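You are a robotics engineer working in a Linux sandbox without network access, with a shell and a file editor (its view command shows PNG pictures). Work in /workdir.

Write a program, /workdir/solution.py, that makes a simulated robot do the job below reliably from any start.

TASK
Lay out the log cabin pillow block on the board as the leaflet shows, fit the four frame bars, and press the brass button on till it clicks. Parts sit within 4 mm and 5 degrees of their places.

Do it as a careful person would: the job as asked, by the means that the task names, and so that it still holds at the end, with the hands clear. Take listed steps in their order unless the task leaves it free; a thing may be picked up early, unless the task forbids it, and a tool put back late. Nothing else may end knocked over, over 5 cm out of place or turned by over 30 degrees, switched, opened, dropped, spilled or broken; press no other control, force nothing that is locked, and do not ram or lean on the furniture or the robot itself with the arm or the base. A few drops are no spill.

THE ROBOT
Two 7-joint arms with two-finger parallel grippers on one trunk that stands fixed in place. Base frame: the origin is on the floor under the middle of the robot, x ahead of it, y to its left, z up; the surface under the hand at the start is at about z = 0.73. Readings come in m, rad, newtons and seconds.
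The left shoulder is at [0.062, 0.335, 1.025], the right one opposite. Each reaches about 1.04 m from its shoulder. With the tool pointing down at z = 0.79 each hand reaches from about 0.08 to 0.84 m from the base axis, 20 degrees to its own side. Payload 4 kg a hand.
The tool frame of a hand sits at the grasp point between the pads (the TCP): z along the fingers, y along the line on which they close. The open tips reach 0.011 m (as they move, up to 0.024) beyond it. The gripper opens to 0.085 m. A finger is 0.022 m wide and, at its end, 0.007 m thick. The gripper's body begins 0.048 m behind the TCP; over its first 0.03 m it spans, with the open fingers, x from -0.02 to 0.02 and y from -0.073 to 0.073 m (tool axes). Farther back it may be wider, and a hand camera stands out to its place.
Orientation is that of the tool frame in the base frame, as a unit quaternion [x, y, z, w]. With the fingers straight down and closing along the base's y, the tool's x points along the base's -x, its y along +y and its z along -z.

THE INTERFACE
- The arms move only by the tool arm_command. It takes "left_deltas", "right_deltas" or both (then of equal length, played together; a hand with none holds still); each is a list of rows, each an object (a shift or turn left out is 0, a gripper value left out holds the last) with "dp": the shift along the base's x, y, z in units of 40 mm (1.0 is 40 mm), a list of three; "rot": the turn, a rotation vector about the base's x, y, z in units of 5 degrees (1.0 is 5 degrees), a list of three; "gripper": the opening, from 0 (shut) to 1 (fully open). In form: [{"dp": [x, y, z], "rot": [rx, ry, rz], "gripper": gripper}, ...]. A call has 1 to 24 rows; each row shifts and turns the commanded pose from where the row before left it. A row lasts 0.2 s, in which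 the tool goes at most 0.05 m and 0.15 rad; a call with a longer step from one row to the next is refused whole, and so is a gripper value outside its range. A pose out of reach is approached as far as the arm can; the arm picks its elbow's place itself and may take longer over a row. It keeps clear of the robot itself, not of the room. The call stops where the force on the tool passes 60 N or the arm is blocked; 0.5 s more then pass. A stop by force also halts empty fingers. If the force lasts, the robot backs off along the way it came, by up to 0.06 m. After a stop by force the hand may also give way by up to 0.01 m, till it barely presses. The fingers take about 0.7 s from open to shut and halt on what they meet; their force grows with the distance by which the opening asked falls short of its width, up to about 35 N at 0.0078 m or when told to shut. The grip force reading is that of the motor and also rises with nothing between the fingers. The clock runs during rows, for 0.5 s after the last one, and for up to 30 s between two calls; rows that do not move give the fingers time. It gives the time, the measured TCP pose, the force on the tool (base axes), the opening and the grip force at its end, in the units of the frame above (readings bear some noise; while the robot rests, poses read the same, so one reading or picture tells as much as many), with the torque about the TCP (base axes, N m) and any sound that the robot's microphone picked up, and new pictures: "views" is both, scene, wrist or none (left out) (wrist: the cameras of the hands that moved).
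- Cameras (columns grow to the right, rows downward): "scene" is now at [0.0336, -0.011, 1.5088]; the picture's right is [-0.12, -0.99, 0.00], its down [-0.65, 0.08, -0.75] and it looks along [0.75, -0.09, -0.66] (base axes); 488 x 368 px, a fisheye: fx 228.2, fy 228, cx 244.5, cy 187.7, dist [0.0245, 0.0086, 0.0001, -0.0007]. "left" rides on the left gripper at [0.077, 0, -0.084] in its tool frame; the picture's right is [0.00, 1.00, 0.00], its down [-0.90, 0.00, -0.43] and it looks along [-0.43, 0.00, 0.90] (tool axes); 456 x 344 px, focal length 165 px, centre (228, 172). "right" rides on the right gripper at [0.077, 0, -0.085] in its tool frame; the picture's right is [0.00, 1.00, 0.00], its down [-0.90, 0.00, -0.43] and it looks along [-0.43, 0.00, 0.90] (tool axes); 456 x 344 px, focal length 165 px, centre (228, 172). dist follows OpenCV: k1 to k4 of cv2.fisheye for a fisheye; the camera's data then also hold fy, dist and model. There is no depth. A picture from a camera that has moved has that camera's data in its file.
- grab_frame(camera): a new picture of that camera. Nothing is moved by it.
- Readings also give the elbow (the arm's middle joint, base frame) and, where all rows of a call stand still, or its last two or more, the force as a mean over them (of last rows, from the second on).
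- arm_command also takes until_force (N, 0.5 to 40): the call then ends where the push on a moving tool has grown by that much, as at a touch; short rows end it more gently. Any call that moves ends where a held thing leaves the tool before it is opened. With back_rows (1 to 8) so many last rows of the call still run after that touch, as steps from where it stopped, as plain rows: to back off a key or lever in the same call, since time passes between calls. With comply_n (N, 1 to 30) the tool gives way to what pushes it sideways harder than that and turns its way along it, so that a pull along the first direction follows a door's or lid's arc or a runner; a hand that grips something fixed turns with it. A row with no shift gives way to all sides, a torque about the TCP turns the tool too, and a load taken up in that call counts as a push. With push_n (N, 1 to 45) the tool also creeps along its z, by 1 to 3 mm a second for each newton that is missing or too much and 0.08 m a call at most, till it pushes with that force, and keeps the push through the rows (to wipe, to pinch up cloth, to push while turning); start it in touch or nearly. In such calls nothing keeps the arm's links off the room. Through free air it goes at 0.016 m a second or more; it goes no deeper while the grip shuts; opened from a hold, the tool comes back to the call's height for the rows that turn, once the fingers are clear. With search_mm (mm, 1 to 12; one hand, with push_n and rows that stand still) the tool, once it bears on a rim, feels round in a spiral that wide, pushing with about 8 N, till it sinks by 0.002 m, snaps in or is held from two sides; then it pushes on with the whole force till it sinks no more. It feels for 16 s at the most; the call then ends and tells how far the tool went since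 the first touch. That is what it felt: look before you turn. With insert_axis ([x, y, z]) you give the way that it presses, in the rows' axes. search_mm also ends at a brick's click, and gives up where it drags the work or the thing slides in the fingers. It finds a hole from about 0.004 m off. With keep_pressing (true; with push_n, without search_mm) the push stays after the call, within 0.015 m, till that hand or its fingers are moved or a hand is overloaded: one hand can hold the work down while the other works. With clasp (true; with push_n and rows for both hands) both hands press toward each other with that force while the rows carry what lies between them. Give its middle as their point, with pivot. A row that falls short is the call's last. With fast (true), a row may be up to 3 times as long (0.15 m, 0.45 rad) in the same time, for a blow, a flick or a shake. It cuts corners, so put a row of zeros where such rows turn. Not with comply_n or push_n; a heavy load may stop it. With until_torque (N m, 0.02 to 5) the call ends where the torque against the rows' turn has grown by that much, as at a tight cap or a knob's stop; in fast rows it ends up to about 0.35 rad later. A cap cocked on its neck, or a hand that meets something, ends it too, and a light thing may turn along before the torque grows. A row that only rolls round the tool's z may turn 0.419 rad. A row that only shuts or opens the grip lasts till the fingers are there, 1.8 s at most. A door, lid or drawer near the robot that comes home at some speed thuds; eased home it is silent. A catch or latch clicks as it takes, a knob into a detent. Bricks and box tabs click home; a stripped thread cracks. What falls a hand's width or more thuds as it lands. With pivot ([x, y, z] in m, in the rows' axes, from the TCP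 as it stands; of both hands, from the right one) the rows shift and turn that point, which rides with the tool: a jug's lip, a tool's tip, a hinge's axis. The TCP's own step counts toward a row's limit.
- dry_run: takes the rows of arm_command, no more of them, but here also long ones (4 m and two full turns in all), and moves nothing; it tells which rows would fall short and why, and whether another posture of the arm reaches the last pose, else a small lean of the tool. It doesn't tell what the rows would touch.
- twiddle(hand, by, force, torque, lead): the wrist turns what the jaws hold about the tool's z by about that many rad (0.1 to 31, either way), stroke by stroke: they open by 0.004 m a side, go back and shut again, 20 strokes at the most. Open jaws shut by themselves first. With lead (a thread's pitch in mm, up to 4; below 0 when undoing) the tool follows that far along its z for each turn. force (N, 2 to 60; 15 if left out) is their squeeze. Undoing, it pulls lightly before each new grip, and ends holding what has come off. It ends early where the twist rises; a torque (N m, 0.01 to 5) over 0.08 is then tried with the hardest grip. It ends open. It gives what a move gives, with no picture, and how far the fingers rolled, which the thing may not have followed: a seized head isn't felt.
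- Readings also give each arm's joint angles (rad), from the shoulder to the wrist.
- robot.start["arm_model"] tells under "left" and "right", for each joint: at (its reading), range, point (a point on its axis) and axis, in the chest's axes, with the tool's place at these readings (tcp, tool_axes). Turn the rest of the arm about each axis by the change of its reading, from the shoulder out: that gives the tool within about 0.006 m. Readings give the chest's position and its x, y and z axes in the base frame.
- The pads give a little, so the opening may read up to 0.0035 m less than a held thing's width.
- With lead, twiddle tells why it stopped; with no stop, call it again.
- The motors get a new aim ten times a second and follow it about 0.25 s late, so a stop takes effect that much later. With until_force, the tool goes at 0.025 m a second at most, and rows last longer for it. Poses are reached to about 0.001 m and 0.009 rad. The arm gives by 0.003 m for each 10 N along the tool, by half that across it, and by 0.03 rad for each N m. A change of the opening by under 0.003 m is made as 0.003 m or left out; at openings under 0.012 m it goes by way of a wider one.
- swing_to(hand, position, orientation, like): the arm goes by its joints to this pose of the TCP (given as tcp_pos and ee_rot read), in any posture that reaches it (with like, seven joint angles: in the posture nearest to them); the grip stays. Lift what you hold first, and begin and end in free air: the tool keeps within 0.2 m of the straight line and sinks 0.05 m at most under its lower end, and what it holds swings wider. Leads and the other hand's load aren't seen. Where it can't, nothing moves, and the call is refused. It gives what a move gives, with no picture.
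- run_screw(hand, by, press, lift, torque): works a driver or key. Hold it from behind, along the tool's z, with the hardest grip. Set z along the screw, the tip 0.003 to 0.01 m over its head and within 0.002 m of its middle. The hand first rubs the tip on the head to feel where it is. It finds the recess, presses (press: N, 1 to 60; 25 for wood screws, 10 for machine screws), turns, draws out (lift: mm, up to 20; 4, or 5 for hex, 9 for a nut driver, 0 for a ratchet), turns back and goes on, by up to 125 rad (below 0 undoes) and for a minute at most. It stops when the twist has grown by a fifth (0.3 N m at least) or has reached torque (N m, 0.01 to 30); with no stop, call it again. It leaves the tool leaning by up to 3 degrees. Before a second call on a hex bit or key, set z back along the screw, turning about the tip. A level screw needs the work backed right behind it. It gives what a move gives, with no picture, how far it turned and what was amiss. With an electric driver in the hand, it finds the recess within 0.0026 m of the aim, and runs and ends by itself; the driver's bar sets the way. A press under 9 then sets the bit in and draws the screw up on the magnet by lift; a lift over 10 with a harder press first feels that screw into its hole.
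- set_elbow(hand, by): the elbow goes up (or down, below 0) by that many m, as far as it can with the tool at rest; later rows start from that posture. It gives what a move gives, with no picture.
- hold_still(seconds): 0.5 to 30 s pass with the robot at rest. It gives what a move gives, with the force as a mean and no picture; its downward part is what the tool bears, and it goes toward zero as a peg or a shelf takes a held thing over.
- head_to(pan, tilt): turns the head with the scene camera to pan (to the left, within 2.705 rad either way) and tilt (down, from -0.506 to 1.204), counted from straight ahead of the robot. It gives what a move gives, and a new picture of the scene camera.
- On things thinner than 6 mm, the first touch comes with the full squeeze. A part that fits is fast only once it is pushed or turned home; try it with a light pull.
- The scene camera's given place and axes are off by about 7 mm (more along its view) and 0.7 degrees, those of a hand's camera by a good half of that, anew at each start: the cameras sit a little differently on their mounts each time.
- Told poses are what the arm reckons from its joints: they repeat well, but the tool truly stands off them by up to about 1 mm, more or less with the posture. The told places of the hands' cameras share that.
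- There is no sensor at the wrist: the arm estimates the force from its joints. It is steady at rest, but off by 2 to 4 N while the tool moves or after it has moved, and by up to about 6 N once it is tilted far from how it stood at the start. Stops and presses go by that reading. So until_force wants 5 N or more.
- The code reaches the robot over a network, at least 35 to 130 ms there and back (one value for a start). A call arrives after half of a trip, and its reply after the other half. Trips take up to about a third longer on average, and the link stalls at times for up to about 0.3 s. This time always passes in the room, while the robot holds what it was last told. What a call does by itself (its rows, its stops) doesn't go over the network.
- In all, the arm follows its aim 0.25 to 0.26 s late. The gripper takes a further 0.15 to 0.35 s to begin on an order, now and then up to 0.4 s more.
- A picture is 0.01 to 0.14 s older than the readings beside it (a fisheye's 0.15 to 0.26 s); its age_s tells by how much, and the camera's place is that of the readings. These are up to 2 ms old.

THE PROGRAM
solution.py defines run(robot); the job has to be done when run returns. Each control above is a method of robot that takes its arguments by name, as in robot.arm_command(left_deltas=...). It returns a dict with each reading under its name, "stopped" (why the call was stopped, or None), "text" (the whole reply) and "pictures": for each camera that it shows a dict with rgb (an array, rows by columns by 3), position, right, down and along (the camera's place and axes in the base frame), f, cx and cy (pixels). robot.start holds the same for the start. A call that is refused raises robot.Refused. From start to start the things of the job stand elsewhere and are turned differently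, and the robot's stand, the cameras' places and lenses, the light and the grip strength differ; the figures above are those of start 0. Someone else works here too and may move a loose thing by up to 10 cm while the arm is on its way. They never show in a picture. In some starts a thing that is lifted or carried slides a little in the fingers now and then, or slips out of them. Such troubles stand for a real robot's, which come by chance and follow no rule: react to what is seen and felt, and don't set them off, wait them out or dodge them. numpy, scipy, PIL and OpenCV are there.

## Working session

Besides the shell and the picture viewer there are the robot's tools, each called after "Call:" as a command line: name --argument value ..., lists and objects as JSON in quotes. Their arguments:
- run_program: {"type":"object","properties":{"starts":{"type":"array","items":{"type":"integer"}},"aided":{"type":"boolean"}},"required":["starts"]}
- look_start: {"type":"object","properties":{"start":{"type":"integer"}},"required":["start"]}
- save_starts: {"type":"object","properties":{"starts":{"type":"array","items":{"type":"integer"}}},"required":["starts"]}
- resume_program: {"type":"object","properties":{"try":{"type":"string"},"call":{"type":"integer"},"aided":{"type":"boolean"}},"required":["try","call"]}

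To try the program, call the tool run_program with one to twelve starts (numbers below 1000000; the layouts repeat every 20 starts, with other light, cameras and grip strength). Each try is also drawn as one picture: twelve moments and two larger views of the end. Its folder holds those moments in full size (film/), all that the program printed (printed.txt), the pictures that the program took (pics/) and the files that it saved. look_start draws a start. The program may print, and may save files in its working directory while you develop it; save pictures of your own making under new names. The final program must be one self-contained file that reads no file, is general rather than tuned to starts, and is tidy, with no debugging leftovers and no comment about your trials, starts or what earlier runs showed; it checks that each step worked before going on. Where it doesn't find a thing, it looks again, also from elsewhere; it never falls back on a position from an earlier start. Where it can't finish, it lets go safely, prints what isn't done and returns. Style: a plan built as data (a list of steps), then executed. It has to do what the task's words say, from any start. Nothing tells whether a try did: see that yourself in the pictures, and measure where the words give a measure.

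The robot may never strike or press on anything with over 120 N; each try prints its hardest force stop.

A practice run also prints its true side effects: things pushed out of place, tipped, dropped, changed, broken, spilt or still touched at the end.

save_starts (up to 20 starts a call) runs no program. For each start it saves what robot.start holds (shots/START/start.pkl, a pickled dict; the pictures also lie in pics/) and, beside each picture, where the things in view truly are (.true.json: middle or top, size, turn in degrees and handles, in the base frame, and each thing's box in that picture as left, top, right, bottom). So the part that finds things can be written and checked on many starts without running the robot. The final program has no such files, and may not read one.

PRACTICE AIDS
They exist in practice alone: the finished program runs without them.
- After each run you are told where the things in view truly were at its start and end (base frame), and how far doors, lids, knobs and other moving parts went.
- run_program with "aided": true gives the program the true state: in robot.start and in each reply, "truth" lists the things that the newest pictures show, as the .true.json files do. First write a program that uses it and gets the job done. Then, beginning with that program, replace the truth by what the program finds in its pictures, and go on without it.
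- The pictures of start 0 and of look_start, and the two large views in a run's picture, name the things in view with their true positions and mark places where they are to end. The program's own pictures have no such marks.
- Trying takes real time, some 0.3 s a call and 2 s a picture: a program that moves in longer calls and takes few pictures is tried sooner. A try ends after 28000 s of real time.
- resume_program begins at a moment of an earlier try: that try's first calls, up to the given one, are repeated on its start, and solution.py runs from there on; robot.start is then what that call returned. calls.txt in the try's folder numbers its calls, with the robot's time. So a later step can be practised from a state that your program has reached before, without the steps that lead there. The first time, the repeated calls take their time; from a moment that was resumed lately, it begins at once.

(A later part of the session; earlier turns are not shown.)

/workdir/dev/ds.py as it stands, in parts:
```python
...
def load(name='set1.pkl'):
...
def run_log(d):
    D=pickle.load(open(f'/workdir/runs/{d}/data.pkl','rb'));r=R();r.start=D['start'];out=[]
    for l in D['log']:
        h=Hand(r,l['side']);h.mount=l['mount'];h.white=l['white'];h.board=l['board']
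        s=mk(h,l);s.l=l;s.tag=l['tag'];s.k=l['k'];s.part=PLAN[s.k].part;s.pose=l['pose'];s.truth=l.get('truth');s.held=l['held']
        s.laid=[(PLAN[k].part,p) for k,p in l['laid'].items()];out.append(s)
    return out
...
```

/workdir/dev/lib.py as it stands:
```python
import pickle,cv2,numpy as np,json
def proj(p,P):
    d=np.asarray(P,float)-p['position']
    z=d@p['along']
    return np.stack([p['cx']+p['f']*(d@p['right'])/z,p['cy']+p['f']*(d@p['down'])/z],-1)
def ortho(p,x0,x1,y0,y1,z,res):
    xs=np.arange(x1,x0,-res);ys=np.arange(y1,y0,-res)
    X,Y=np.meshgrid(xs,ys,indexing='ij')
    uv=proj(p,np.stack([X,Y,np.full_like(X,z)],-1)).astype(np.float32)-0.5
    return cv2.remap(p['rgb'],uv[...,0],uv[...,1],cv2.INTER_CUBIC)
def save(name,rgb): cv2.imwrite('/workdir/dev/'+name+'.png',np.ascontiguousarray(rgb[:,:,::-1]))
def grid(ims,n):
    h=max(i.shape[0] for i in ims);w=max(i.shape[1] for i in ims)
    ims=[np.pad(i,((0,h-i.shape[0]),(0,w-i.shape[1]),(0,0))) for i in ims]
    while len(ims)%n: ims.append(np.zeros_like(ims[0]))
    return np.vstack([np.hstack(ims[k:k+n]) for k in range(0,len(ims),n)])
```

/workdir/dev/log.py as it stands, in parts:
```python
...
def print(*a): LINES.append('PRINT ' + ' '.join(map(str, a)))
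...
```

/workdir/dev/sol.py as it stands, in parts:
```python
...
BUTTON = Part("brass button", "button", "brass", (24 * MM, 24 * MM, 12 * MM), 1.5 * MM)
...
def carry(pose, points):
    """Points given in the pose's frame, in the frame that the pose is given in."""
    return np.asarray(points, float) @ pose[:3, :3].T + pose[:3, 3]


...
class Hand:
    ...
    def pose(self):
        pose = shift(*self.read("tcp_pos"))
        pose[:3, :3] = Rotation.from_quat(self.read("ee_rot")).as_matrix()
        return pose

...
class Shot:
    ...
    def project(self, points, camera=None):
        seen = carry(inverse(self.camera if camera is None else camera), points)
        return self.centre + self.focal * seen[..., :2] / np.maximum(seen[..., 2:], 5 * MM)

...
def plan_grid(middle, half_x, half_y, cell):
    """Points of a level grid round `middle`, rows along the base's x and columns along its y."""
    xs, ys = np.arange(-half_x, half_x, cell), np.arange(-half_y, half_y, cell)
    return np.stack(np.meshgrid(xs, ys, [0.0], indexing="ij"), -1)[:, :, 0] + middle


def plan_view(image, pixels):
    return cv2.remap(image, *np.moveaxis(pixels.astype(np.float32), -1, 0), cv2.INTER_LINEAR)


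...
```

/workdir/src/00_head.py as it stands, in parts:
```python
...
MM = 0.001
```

View /workdir/runs/028_start210/film.png

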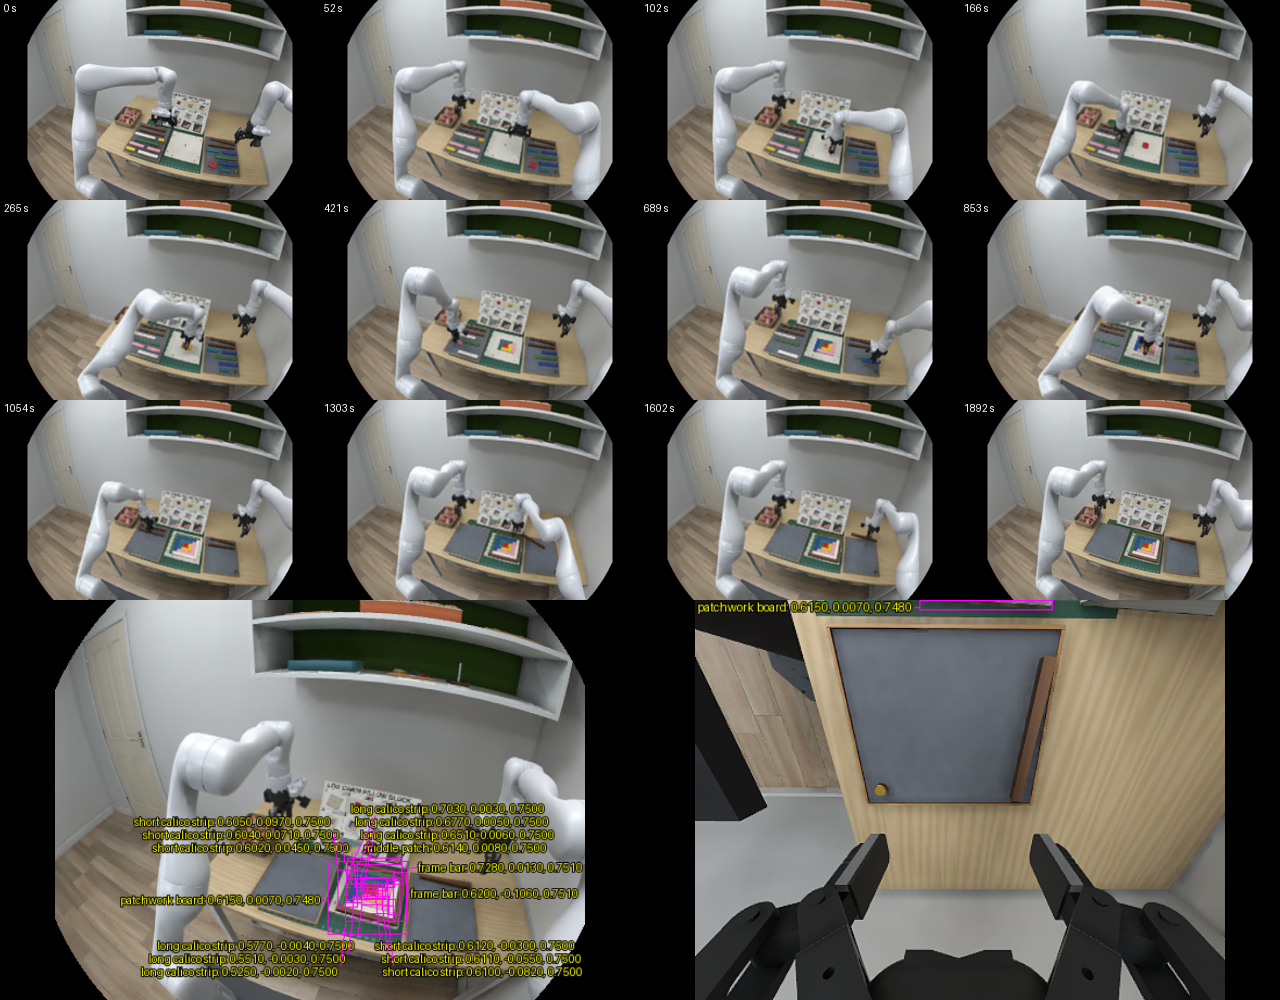

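```bash
cd /workdir && grep -E "^16 " runs/028_start210/notes.txt | sed -n 1,48p | cut -c1-210
```

```text
16 r t1273 c524 view   [726.1, -293.6, 746.0] yaw 83.9 pitch -0.0 ((1.0), 0.99) #192
16 r t1276 c525 loose  [726.2, -293.7, 746.0] yaw 84.0 pitch -0.0 59/74/75 *99/76/87 39/59/16 99/76/87 98/78/87 0/80/80 #193
16 r t1276 c525 found  [726.2, -293.7, 746.0] yaw 84.0 pitch -0.0 59/74/75 *99/76/87 39/59/16 99/76/87 98/78/87 0/80/80 #193
16 r t1276 c525 crowd 0.00 [22.5, -0.0, 24.9] [-180.0, -0.0, -0.0] 59/74/75 *99/76/87 39/59/16 99/76/87 98/78/87 0/80/80 #193
16 r t1281 c528 shut   [0.6, -0.7, -0.1] [-0.2, 0.1, -0.1] ('None', [0.1, -0.6, -0.9], 0.02)
16 r t1288 c534 TROUBLE INJECTED at 0.28 None ('None', [-0.4, -1.0, -0.3], 0.0)
16 r t1291 c535 view   None ((0.15), 0.08) #194
16 r t1291 c535 moved  [709.8, -217.2, 746.0] yaw 63.0 pitch 0.0 ((0.15), 0.08) #194
16 r t1292 c536 view   None ((0.5), 1.0) #195
16 r t1292 c536 sought [709.8, -215.2, 746.0] yaw 63.0 pitch 0.0 ((0.5), 1.0) #195
16 r t1296 c537 loose  [710.7, -210.8, 751.3] yaw 63.5 pitch 1.3 51/71/31 59/77/24 7/64/46 72/77/25 70/79/28 S64/73/31 S94/80/16 S30/71/38 *S99/82/15 0/83/19 #196
16 r t1296 c537 found  [710.7, -210.8, 751.3] yaw 63.5 pitch 1.3 51/71/31 59/77/24 7/64/46 72/77/25 70/79/28 S64/73/31 S94/80/16 S30/71/38 *S99/82/15 0/83/19 #196
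16 r t1340 c547 view   [711.1, -210.0, 751.3] yaw 63.1 pitch 0.0 ((0.77), 1.0) #206
16 r t1343 c548 loose  [711.0, -210.7, 748.0] yaw 63.4 pitch -0.0 48/65/28 41/73/23 19/60/54 72/73/30 71/74/33 S60/69/33 *S95/77/20 S34/67/40 S99/77/15 0/78/33 #207
16 r t1343 c548 found  [711.0, -210.7, 748.0] yaw 63.4 pitch -0.0 48/65/28 41/73/23 19/60/54 72/73/30 71/74/33 S60/69/33 *S95/77/20 S34/67/40 S99/77/15 0/78/33 #207
16 r t1343 c548 crowd 0.00 [22.5, -0.0, 24.9] [-180.0, -0.0, -0.0] 48/65/28 41/73/23 19/60/54 72/73/30 71/74/33 S60/69/33 *S95/77/20 S34/67/40 S99/77/15 0/78/33 #207
16 r t1348 c551 shut   [-0.6, -2.1, -0.5] [-0.2, 0.3, 0.0] ('None', [0.7, -0.2, -0.9], 0.018)
16 r t1349 c552 TROUBLE the frame bar stands on its side None ('None', [0.7, -0.4, -2.4], 0.018)
16 r t1359 c559 view   [709.5, -209.4, 748.1] yaw 62.9 pitch -0.0 ((0.72), 1.0) #208
16 r t1359 c559 sought [709.0, -214.7, 746.0] yaw 63.0 pitch 0.0 ((0.72), 1.0) #208
16 r t1362 c560 loose  [709.4, -209.9, 752.5] yaw 63.5 pitch 2.0 47/66/7 41/75/13 9/63/52 72/75/26 71/75/29 S58/70/15 S92/77/14 S28/69/45 *S98/80/12 0/80/22 #209
16 r t1362 c560 found  [709.4, -209.9, 752.5] yaw 63.5 pitch 2.0 47/66/7 41/75/13 9/63/52 72/75/26 71/75/29 S58/70/15 S92/77/14 S28/69/45 *S98/80/12 0/80/22 #209
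16 r t1362 c560 crowd 0.00 [0.0, -0.0, 24.9] [-180.0, -0.0, -0.0] 47/66/7 41/75/13 9/63/52 72/75/26 71/75/29 S58/70/15 S92/77/14 S28/69/45 *S98/80/12 0/80/22 #209
16 r t1367 c563 shut   [-0.2, -1.3, -0.6] [0.0, -0.1, -0.4] ('None', [0.8, -0.6, 0.1], 0.018)
16 r t1386 c573 view   None ((0.48), 0.57) #210
16 r t1386 c573 sought [736.2, -299.7, 746.0] yaw 84.0 pitch 0.0 ((0.48), 0.57) #210
16 r t1389 c574 loose  [733.5, -293.8, 748.6] yaw 84.6 pitch -0.0 46/67/21 23/65/6 34/59/14 74/75/18 74/76/18 S65/71/18 S96/79/9 S13/49/43 *S97/79/9 0/84/11 #211
16 r t1389 c574 found  [733.5, -293.8, 748.6] yaw 84.6 pitch -0.0 46/67/21 23/65/6 34/59/14 74/75/18 74/76/18 S65/71/18 S96/79/9 S13/49/43 *S97/79/9 0/84/11 #211
16 r t1435 c584 view   [732.7, -293.9, 748.6] yaw 84.6 pitch -0.0 ((0.68), 1.0) #221
16 r t1435 c584 sought [737.5, -299.8, 746.0] yaw 84.0 pitch 0.0 ((0.68), 1.0) #221
16 r t1438 c585 loose  [733.1, -302.0, 741.0] yaw 84.7 pitch -0.0 49/66/45 17/62/11 19/61/30 71/74/21 69/74/21 *S65/70/41 S97/77/13 S23/70/44 S97/77/13 0/82/17 #222
16 r t1438 c585 found  [733.1, -302.0, 741.0] yaw 84.7 pitch -0.0 49/66/45 17/62/11 19/61/30 71/74/21 69/74/21 *S65/70/41 S97/77/13 S23/70/44 S97/77/13 0/82/17 #222
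16 r t1438 c585 crowd 0.01 [45.0, -0.0, 24.9] [-180.0, -0.0, -0.0] 49/66/45 17/62/11 19/61/30 71/74/21 69/74/21 *S65/70/41 S97/77/13 S23/70/44 S97/77/13 0/82/17 #222
16 r t1444 c588 shut   [0.3, -2.0, 0.9] [-0.1, 0.2, -0.1] ('None', [0.1, -0.2, -0.7], 0.018)
16 r t1445 c589 TROUBLE the frame bar stands on its side None ('None', [1.0, 0.7, -2.0], 0.018)
16 r t1455 c596 view   None ((0.54), 1.0) #223
16 r t1455 c596 sought [733.1, -298.0, 746.0] yaw 84.0 pitch 0.0 ((0.54), 1.0) #223
16 r t1458 c597 loose  [731.5, -293.2, 748.8] yaw 84.9 pitch -0.4 51/69/37 58/74/21 14/62/44 66/75/21 69/74/21 S65/71/27 S98/79/13 S22/71/37 *S98/79/14 0/82/5 #224
16 r t1458 c597 found  [731.5, -293.2, 748.8] yaw 84.9 pitch -0.4 51/69/37 58/74/21 14/62/44 66/75/21 69/74/21 S65/71/27 S98/79/13 S22/71/37 *S98/79/14 0/82/5 #224
16 r t1458 c597 crowd 0.00 [45.0, -0.0, 24.9] [-180.0, -0.0, -0.0] 51/69/37 58/74/21 14/62/44 66/75/21 69/74/21 S65/71/27 S98/79/13 S22/71/37 *S98/79/14 0/82/5 #224
16 r t1462 c600 shut   [0.5, 1.0, 1.1] [-0.1, 0.1, -0.2] ('None', [0.2, -0.5, 0.0], 0.018)
16 r t1480 c610 view   None ((0.31), 0.78) #225
16 r t1480 c610 sought [738.2, -299.7, 746.0] yaw 90.0 pitch 0.0 ((0.31), 0.78) #225
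16 r t1483 c611 loose  [736.1, -293.2, 743.0] yaw 90.5 pitch -2.1 *59/69/51 23/64/18 16/56/45 72/72/21 72/73/21 S66/71/43 S99/77/18 S24/67/42 S98/78/18 0/78/-4 #226
16 r t1483 c611 found  [736.1, -293.2, 743.0] yaw 90.5 pitch -2.1 *59/69/51 23/64/18 16/56/45 72/72/21 72/73/21 S66/71/43 S99/77/18 S24/67/42 S98/78/18 0/78/-4 #226
16 r t1483 c611 crowd 0.09 [22.5, -0.0, 24.9] [-180.0, -0.0, -0.0] *59/69/51 23/64/18 16/56/45 72/72/21 72/73/21 S66/71/43 S99/77/18 S24/67/42 S98/78/18 0/78/-4 #226
16 r t1488 c614 shut   [0.7, 0.4, 0.0] [-0.0, 0.2, -0.1] ('None', [-0.2, -0.3, -1.6], 0.018)
16 r t1489 c615 TROUBLE the frame bar stands on its side None ('None', [0.6, -0.6, -1.3], 0.018)
```

```bash
cd /workdir && grep -E "^17 " runs/028_start213/notes.txt | sed -n 1,36p | cut -c1-210; cat dev/pics.py dev/fits.py
```

```text
17 r t1033 c419 view   [258.1, -304.7, 742.7] yaw 0.1 pitch 0.0 ((0.86), 0.86) #147
17 r t1036 c420 loose  [258.3, -305.1, 742.7] yaw 0.1 pitch 0.0 [((0.63), 736), ((0.94), 743), ((0.32), 759), ((0.87), 745)] #148
17 r t1036 c420 found  [258.3, -305.1, 742.7] yaw 0.1 pitch 0.0 [((0.63), 736), ((0.94), 743), ((0.32), 759), ((0.87), 745)] #148
17 r t1041 c421 board  [-1.5, -0.7, -0.0] [0.0, 0.0, -0.1] ((0.92), (1076.0)) #149
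17 r t1045 c422 view   [258.3, -304.5, 742.7] yaw 0.2 pitch 0.0 ((0.86), 0.86) #150
17 r t1048 c423 loose  [259.1, -304.3, 745.1] yaw 1.4 pitch 1.6 [((0.72), 736), ((0.94), 743), ((0.38), 759), ((1.0), 745)] #151
17 r t1048 c423 found  [259.1, -304.3, 745.1] yaw 1.4 pitch 1.6 [((0.72), 736), ((0.94), 743), ((0.38), 759), ((1.0), 745)] #151
17 r t1048 c423 crowd 0.00 [6.6, -0.0, 22.9] [-178.2, 0.0, 25.1] [((0.72), 736), ((0.94), 743), ((0.38), 759), ((1.0), 745)] #151
17 r t1056 c427 shut   [0.4, -0.1, -0.1] [-0.1, -0.2, 0.0] ('None', [0.3, 0.4, 0.3], 0.0241)
17 r t1061 c429 TROUBLE the right arm stopped: stopped in row 18 (right hand): the held thing left the tool; the commanded pose is now the measured one None ('stopped in row 18 (rig', [-0.7, 0.9, 0.1], 0.0)
17 r t1064 c430 board  [0.2, -0.4, -0.0] [0.0, 0.0, -0.1] ((0.87), (703.0)) #152
17 r t1064 c430 view   None ((0.43), 0.02) #152
17 r t1064 c430 moved  [316.3, -102.6, 742.7] yaw 16.0 pitch 0.0 ((0.43), 0.02) #152
17 r t1066 c431 view   [317.3, -101.2, 742.7] yaw 16.0 pitch 0.0 ((1.0), 0.85) #153
17 r t1069 c432 loose  [317.3, -100.7, 742.7] yaw 16.0 pitch 0.0 [((0.64), 736), ((1.0), 743), ((0.58), 759), ((1.0), 745)] #154
17 r t1069 c432 found  [317.3, -100.7, 742.7] yaw 16.0 pitch 0.0 [((0.64), 736), ((1.0), 743), ((0.58), 759), ((1.0), 745)] #154
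17 r t1074 c433 board  [-0.4, 0.3, -0.0] [0.0, 0.0, 0.1] ((0.91), (1086.0)) #155
17 r t1077 c434 view   [317.4, -100.4, 742.7] yaw 16.0 pitch -0.0 ((1.0), 0.87) #156
17 r t1080 c435 loose  [317.6, -100.5, 742.7] yaw 16.0 pitch -0.0 [((0.58), 736), ((1.0), 743), ((0.59), 759), ((1.0), 745)] #157
17 r t1080 c435 found  [317.6, -100.5, 742.7] yaw 16.0 pitch -0.0 [((0.58), 736), ((1.0), 743), ((0.59), 759), ((1.0), 745)] #157
17 r t1080 c435 crowd 0.00 [0.0, -0.0, 21.7] [-180.0, -0.0, -0.0] [((0.58), 736), ((1.0), 743), ((0.59), 759), ((1.0), 745)] #157
17 r t1084 c438 shut   [-0.3, 0.5, 0.3] [0.0, 0.0, 0.5] ('None', [1.1, 0.6, 0.1], 0.0241)
17 r t1089 c440 held   [-1.3, 0.2, 0.0] [0.0, 0.5, -0.0] ((0.83), 0.75) #158
17 r t1089 c440 board  [0.4, -0.0, -0.0] [0.0, 0.0, -0.1] ((0.78), (592.0)) #158
17 r t1094 c444 low    [0.4, 0.2, 7.3] [0.0, -0.2, 0.2] ('None', [-2.0, -1.7, 8.0], 0.0241)
17 r t1096 c446 low    [1.2, -0.2, 7.2] [0.0, -0.2, 0.2] ('None', [-1.7, -1.3, 7.4], 0.0241)
17 r t1100 c449 low    [-1.3, -0.4, 7.3] [-0.0, 0.3, 0.2] ('None', [-1.4, -0.7, 9.0], 0.0241)
17 r t1104 c453 low    [0.0, 1.5, 7.5] [0.0, -0.2, 0.2] ('None', [-1.1, -1.3, 9.0], 0.0241)
17 r t1107 c455 low    [-0.3, -1.1, 7.2] [0.0, -0.2, 0.2] ('None', [-0.9, -2.0, 8.4], 0.0241)
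17 r t1110 c457 low    [3.4, 0.4, 7.3] [0.0, -0.2, 0.2] ('None', [-1.4, -3.5, 8.5], 0.0241)
17 r t1113 c460 low    [-2.4, -0.1, 7.2] [0.0, -0.2, 0.2] ('None', [-2.6, -2.5, 8.8], 0.0241)
17 r t1113 c460 TROUBLE the brass button doesn't go onto its pins None ('None', [-2.6, -2.5, 8.8], 0.0241)
17 r t1126 c467 view   [317.2, -98.9, 742.7] yaw 16.0 pitch -0.0 ((1.0), 0.86) #159
17 r t1129 c468 loose  [317.6, -99.1, 742.7] yaw 16.0 pitch -0.0 [((0.6), 736), ((1.0), 743), ((0.62), 759), ((1.0), 745)] #160
17 r t1129 c468 found  [317.6, -99.1, 742.7] yaw 16.0 pitch -0.0 [((0.6), 736), ((1.0), 743), ((0.62), 759), ((1.0), 745)] #160
17 r t1132 c469 board  [-0.4, 0.1, -0.0] [0.0, 0.0, 0.1] ((0.9), (1066.0)) #161
from ds import *
import sys
S=run_log(sys.argv[1]);ims=[]
for i in map(int,sys.argv[2:]):
    s=S[i];print(i,s.k,s.tag,s.hand.side,'c',s.l.get('call'),(s.tool[:3,3]*1000).round(),heading(s.tool).round(),s.tool[:3,2].round(2))
    ims.append(s.rgb.astype(np.uint8))
k=1.4 if len(ims)<=4 else 1
lib.save('t',lib.grid([cv2.resize(i,None,fx=k,fy=k) for i in ims],2 if len(ims)<=4 else 3))
from ds import *
import sys
S=run_log(sys.argv[1]);ims=[];idx=list(map(int,sys.argv[2:]))
for i in idx:
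    s=S[i];P=s.pose
    t=min(s.truth,key=lambda t:np.linalg.norm(t['centre']-(P if P is not None else s.tool)[:3,3])+10*abs(t['size'][0]-s.part.size[0])) if s.truth else {}
    print(i,s.k,s.tag,s.hand.side,'c',s.l.get('call'),None if P is None else (P[:3,3]*1000).round(),'true',t.get('centre'),t.get('yaw'),t.get('tilt'))
    k=1.4 if len(idx)<=4 else 1
    ims.append(show_edges(s,[] if P is None else [part_edges(s,s.part,P,2)],P,k))
lib.save('t',lib.grid(ims,2 if len(ims)<=4 else 3))
```

```bash
cd /workdir/dev && cat src/[0-8]*.py 2>/dev/null; cat ../src/[0-8]*.py > sol.py; cat ds.py | head -50; python3 - <<'E'
from ds import *
S=run_log('028_start213');ims=[]
for i in (147,148,151,153,154,157,160,158):
    s=S[i];P=s.pose
    c=s.project(P[:3,3]).astype(int)
    im=cv2.getRectSubPix(s.rgb.astype(np.uint8),(70,70),tuple(map(float,c)))
    ims.append(cv2.resize(im,None,fx=4.5,fy=4.5,interpolation=cv2.INTER_CUBIC))
lib.save('t',lib.grid(ims,4))
E
```

```text
from sol import *
import lib,pickle
class R: pass
def mk(h,l):
    tcp=l['tcp'] if 'tcp' in l else (camera_pose(l['pic'])@inverse(h.told_mount))[:3,3]
    h.reply={h.side+'_grip_width':l['opening'],h.side+'_tcp_pos':tcp,'pictures':{h.side:l['pic']}}
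    return Shot(h)
def load(name='set1.pkl'):
    S=pickle.load(open(name,'rb'));out=[]
    for k,D in sorted(S.items()):
        r=R();r.start=D['start']
        for side in ('left','right'):
            h=Hand(r,side);c=D['cal'][side];h.mount=c['mount'];h.white=c['white'];h.board=c['board']
            for l in D['log']:
                if l['side']==side:
                    s=mk(h,l);s.tag=l['tag'];s.start=k;s.thing=l.get('thing');s.truth=D['truth'];out.append(s)
    return out
PARTS=[s.part for s in PLAN[:13]]+[BAR,BAR]
def truth_pose(t): return flat(*t['centre'],t['yaw'])
def draw(s,part,P,k=4,box=None,reach=1.5):
    e=part_edges(s,part,P,reach)
    im=cv2.resize(s.rgb.astype(np.uint8),None,fx=k,fy=k,interpolation=cv2.INTER_CUBIC)
    m=s.project(carry(P,e.points))
    for a,b,f in zip(m,e.pixels,e.found):
        cv2.circle(im,tuple(((a+.5)*k-.5).round().astype(int)),1,(255,0,255),-1)
        if f: cv2.circle(im,tuple(((b+.5)*k-.5).round().astype(int)),1,(0,255,0),-1)
    if len(m)==0: return im[:10,:10]
    lo=np.maximum(m.min(0)-10,0).astype(int)*k;hi=(m.max(0)+10).astype(int)*k
    return im[lo[1]:hi[1],lo[0]:hi[0]]
def row(ims):
    h=max(i.shape[0] for i in ims)
    return np.hstack([np.pad(i,((0,h-i.shape[0]),(0,4),(0,0))) for i in ims])
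def run_shots(d):
    D=pickle.load(open(f'/workdir/runs/{d}/data.pkl','rb'));r=R();r.start=D['start'];out=[]
    for l in D['log']:
        h=Hand(r,l['side']);h.mount=l['mount'];h.white=l['white'];h.board=l['board']
        s=mk(h,l);s.tag=l['tag'];s.k=l['k'];s.part=PLAN[s.k].part;s.pose=l['pose'];s.truth=l.get('truth');out.append(s)
    return out
def run_log(d):
    D=pickle.load(open(f'/workdir/runs/{d}/data.pkl','rb'));r=R();r.start=D['start'];out=[]
    for l in D['log']:
        h=Hand(r,l['side']);h.mount=l['mount'];h.white=l['white'];h.board=l['board']
        s=mk(h,l);s.l=l;s.tag=l['tag'];s.k=l['k'];s.part=PLAN[s.k].part;s.pose=l['pose'];s.truth=l.get('truth');s.held=l['held']
        s.laid=[(PLAN[k].part,p) for k,p in l['laid'].items()];out.append(s)
    return out
def show_edges(s,edges,pose,k=2.6):
    im=cv2.resize(s.rgb.astype(np.uint8),None,fx=k,fy=k,interpolation=cv2.INTER_CUBIC)
    for e in edges:
        m=s.project(carry(pose,e.points))
        for a,b,f,g in zip(m,e.pixels,e.weights>0,e.agree(pose)):
```

View /workdir/dev/t.png

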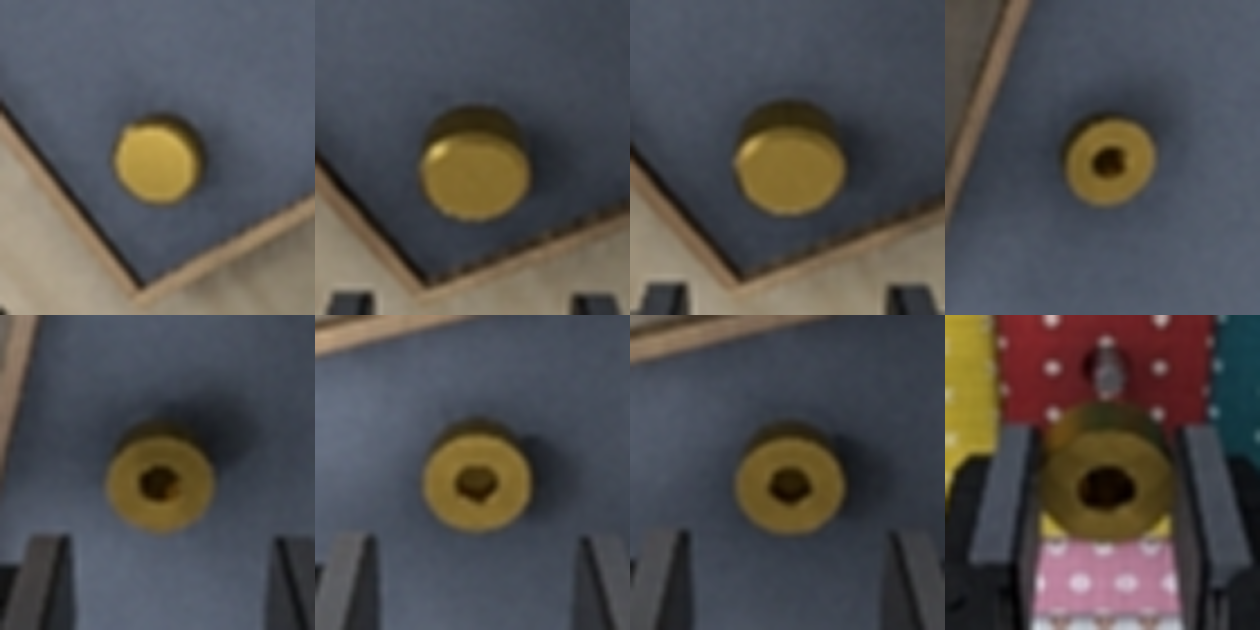

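```bash
cd /workdir && grep -E "^ 6 " runs/028_start211/notes.txt | grep -E "found|shut|TROUBLE|seat" | cut -c1-200; for d in runs/02[3-8]*; do echo -n "$(basename $d | cut -c5-):$(grep -c 'TROUBLE.*\(left the tool\|slipped\)' $d/notes.txt) "; done; echo; grep -h 'TROUBLE.*\(left the tool\|slipped\)' runs/02[0-8]*/notes.txt | cut -c1-2 | sort | uniq -c | tr '\n' ';'
```

```text
 6 l t360 c148 found  [368.4, 404.0, 745.1] yaw 89.2 pitch -0.0 56/53/47 *100/55/98 37/40/-24 100/55/93 100/55/93 0/56/66 #39
 6 l t364 c151 shut   [0.6, 0.2, 0.1] [-0.1, 0.1, 0.0] ('None', [-1.0, 0.8, 0.7], 0.0255)
 6 l t366 c152 TROUBLE the left arm stopped: stopped in row 4 (left hand): the held thing left the tool; the commanded pose is now the measured one None ('stopped in row 4 (left', [-0.2, -0.1, 0.0], 0
 6 l t372 c155 found  [368.0, 404.5, 745.1] yaw 89.2 pitch -0.0 60/77/31 *100/81/97 38/58/-11 100/81/97 100/81/96 0/82/87 #41
 6 l t377 c158 shut   [-0.4, -0.1, -0.0] [0.0, 0.2, 0.2] ('None', [-0.7, 0.3, 1.9], 0.0255)
 6 l t384 c164 TROUBLE INJECTED at 0.11 None ('None', [-0.1, 0.5, -0.9], 0.0)
 6 l t390 c166 found  [370.0, 386.5, 745.1] yaw 89.2 pitch -0.0 56/78/63 *100/81/98 35/58/-5 100/81/97 100/81/97 0/82/97 #43
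 6 l t394 c169 shut   [-0.0, -0.1, -0.6] [-0.2, 0.0, 0.1] ('None', [0.0, 0.2, -0.1], 0.0255)
 6 l t398 c171 TROUBLE the left arm stopped: stopped in row 13 (left hand): the held thing left the tool; the commanded pose is now the measured one None 56/78/63 *100/81/98 35/58/-5 100/81/97 100/81/
 6 l t406 c175 found  [382.8, 215.8, 747.9] yaw 94.4 pitch -3.2 46/79/-4 94/86/66 14/72/-13 100/87/91 *100/87/91 0/88/96 #46
 6 l t450 c186 found  [382.7, 215.9, 748.2] yaw 94.5 pitch -3.5 58/75/-11 90/81/57 19/67/-7 *100/82/87 88/81/95 0/82/59 #57
 6 l t455 c189 shut   [-2.2, 0.8, -0.4] [-0.3, -0.2, 0.3] ('None', [1.5, 0.4, 1.2], 0.0255)
 6 l t470 c197 found  [394.9, 38.2, 750.1] yaw 90.0 pitch -0.0 *94/80/97 9/63/-8 99/80/96 98/80/96 0/82/95 #60
 6 l t470 c197 seat   [1.4, 1.9, -0.0] [0.0, 0.0, -0.3] ((0.92), (416.0)) #60
 6 l t486 c208 found  [397.7, 37.3, 750.1] yaw 90.7 pitch 0.0 *99/76/98 19/62/-15 99/76/90 100/76/94 0/79/96 #62
 6 l t486 c208 seat   [0.8, -0.9, -0.0] [-0.0, -0.0, 0.3] ((0.86), (386.0)) #62
 6 r t620 c266 found  [397.1, 36.8, 749.9] yaw 90.8 pitch 0.0 *94/43/93 48/27/-3 95/42/94 68/42/17 0/48/13 #80
 6 r t620 c266 seat   [0.3, -1.2, 0.0] [-0.0, -0.0, 0.5] ((0.81), (390.0)) #80
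 6 l t751 c317 found  [394.5, 37.5, 750.1] yaw 89.8 pitch -0.0 *100/67/97 28/49/-13 99/67/93 100/68/92 0/70/55 #103
 6 l t751 c317 seat   [0.9, 1.5, -0.0] [-0.0, 0.0, -0.5] ((0.74), (430.0)) #103
 6 l t796 c334 found  [397.5, 36.9, 750.1] yaw 90.6 pitch 0.0 *100/76/98 24/61/-15 100/76/95 100/76/97 0/79/76 #111
 6 l t796 c334 seat   [0.4, -0.8, -0.0] [-0.0, -0.0, 0.2] ((0.86), (495.0)) #111
start10:0 start13:0 start8:1 start101:0 start111:0 start112:0 start114:0 start14: start115:0 start116:0 start117:0 start118:0 start119:0 start210:0 start211:2 start212:0 start213:0 start210:0 start211:3 start213:1 
      1  1;      2  6;      1 14;      1 16;      2 17;grep: runs/025_start14/notes.txt: No such file or directory
```

```bash
cd /workdir && grep -E "^ 6 " runs/027_start211/notes.txt | grep -E "found|shut|TROUBLE|seat" | cut -c1-150 | head -24; python3 - <<'E'
import pickle
D=pickle.load(open('/workdir/runs/028_start211/data.pkl','rb'))
print(D['log'][46]['truth'][:3])
E
```

```text
 6 l t370 c156 found  [368.3, 404.0, 745.2] yaw 89.2 pitch -0.0 60/84/44 *100/87/98 28/62/-13 100/87/96 100/87/96 0/88/89 #43
 6 l t374 c159 shut   [0.2, 0.6, 0.3] [-0.1, -0.2, -0.1] ('None', [-0.1, 0.0, 0.9], 0.0255)
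 6 l t381 c165 TROUBLE INJECTED at 0.11 None ('None', [-0.4, 0.3, -0.9], 0.0)
 6 l t387 c167 found  [369.3, 385.2, 745.2] yaw 89.1 pitch 0.0 73/84/65 *100/85/97 49/59/-9 100/86/95 100/86/95 0/87/83 #45
 6 l t392 c170 shut   [0.8, 0.3, 0.1] [0.1, 0.1, 0.2] ('None', [-0.9, -0.1, 2.0], 0.0255)
 6 l t408 c178 found  [397.2, 36.9, 750.2] yaw 90.3 pitch 0.0 *100/83/98 24/65/-16 98/83/96 98/83/96 0/85/95 #48
 6 l t408 c178 seat   [0.2, 0.9, -0.0] [-0.0, -0.0, 0.2] ((0.87), (397.0)) #48
 6 r t583 c251 found  [394.4, 37.4, 750.1] yaw 88.5 pitch -0.0 *97/80/96 26/58/-3 98/79/97 98/79/97 0/82/79 #76
 6 r t583 c251 seat   [0.5, 2.4, 0.0] [-0.0, 0.0, -1.4] ((0.79), (443.0)) #76
 6 r t630 c268 found  [398.0, 37.4, 750.1] yaw 90.5 pitch -0.0 *100/75/96 44/53/2 98/74/97 99/74/97 0/78/72 #84
 6 r t630 c268 seat   [0.2, -1.2, 0.0] [-0.0, 0.0, 0.7] ((0.81), (438.0)) #84
 6 l t761 c319 found  [398.4, 37.4, 750.2] yaw 90.5 pitch 0.0 *100/83/97 25/64/-15 99/83/96 99/84/96 0/85/93 #107
 6 l t761 c319 seat   [0.7, -0.3, -0.0] [-0.0, -0.0, 0.4] ((0.85), (504.0)) #107
[{'name': 'patchwork board', 'centre': [0.46, 0.05, 0.748], 'size': [0.256, 0.256, 0.036], 'yaw': -90.0, 'tilt': 0, 'foot_top_z': [0.73, 0.765]}, {'name': 'middle patch', 'centre': [0.46, 0.05, 0.75], 'size': [0.048, 0.048, 0.016], 'yaw': -90.0, 'tilt': 0, 'foot_top_z': [0.742, 0.758]}, {'name': 'short calico strip', 'centre': [0.46, 0.013, 0.75], 'size': [0.048, 0.026, 0.016], 'yaw': 0.0, 'tilt': 0, 'foot_top_z': [0.742, 0.758]}]
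```

```bash
cd /workdir/dev && python3 - <<'E'
from ds import *
for r in ('027_start211','027_start210','027_start212'):
    S=run_log(r)
    seen={}
    for i,s in enumerate(S):
        for t in s.truth or []:
            if t.get('tilt',0)>30: seen.setdefault((t['name'],t['size'][0],t['tilt']),[]).append(i)
    print(r,{k:(v[:6],len(v)) for k,v in seen.items()})
E
```

```text
027_start211 {('long calico strip', 0.152, 90): ([56, 57, 58, 59, 60, 61], 13), ('long calico strip', 0.152, 180): ([69, 70, 71, 72, 73, 74], 176)}
027_start210 {('long calico strip', 0.126, 37): ([48, 49], 2), ('long calico strip', 0.152, 180): ([91, 92, 93, 94, 95, 96], 271)}
027_start212 {}
```

```bash
cd /workdir/dev && python3 - <<'E'
from ds import *
ims=[]
for r,idx in (('027_start211',(53,57,59,70)),('027_start210',(87,91,92,96))):
    S=run_log(r)
    for i in idx:
        s=S[i]
        t=[t for t in s.truth if t['size'][0]==0.152 and 'long' in t['name']]
        if not t: print(i,'none'); ims.append(np.zeros((300,300,3),np.uint8)); continue
        t=t[0];print(i,s.k,s.tag,t['tilt'],t['centre'])
        c=s.project(np.array(t['centre']))
        im=cv2.getRectSubPix(s.rgb.astype(np.uint8),(150,150),tuple(map(float,c)))
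        ims.append(cv2.resize(im,None,fx=2,fy=2,interpolation=cv2.INTER_CUBIC))
lib.save('t',lib.grid(ims,4))
E
```

```text
53 7 loose 0 [0.363, -0.287, 0.745]
57 8 board 90 [0.521, 0.007, 0.755]
59 8 board 90 [0.521, 0.007, 0.755]
70 8 loose 180 [0.539, 0.007, 0.75]
87 7 board 0 [0.517, -0.336, 0.745]
91 8 board 180 [0.702, -0.024, 0.75]
92 8 board 180 [0.702, -0.024, 0.75]
96 7 board 180 [0.517, -0.335, 0.745]
```

View /workdir/dev/t.png

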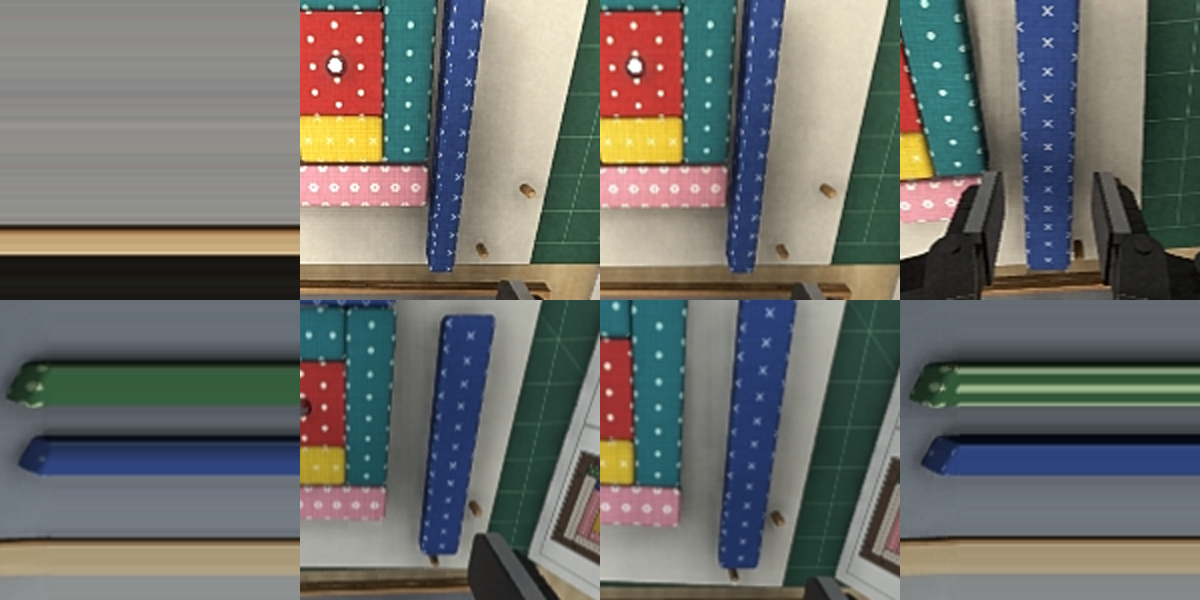

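```bash
cd /workdir/dev && cp -r ../src src_v2 && python3 - <<'E'
from ds import *
import glob,os
def hole(shot,pose):
    g=plan_grid([0,0,6*MM],10*MM,10*MM,0.5*MM); r=np.linalg.norm(g[...,:2],axis=-1)
    v=plan_view(shot.rgb[...,0],shot.project(carry(pose,g)))
    return np.percentile(v[r<4*MM],25)/np.median(v[(r>6*MM)&(r<9*MM)])
for d in sorted(glob.glob('/workdir/runs/02[3-8]*')):
    if not os.path.exists(d+'/data.pkl'): continue
    S=run_log(os.path.basename(d))
    print(os.path.basename(d),[round(float(hole(s,s.pose)),2) for s in S if s.k==17 and s.tag=='loose' and s.pose is not None and s.part is BUTTON and abs(s.pose[2,3]-0.743)<0.03][:9])
E
```

```text
023_start10 [0.99, 1.0]
023_start13 [1.0, 1.0, 0.95]
023_start8 [0.99, 0.97]
024_start101 [0.99, 0.99]
024_start111 [1.0, 1.0]
024_start112 [0.99, 0.98]
024_start114 [0.99, 1.0]
026_start115 [0.99, 0.99]
026_start116 [1.0, 0.99]
026_start117 [1.0, 1.0]
026_start118 [0.99, 1.0]
026_start119 [0.99, 1.0]
027_start210 []
027_start211 [1.0, 0.99]
027_start212 [0.99, 1.0]
027_start213 []
028_start210 []
028_start211 [1.0, 0.99, 0.96]
028_start213 [0.99, 0.99, 0.31, 0.38, 0.28, 0.33, 0.29, 0.32, 0.32]
```

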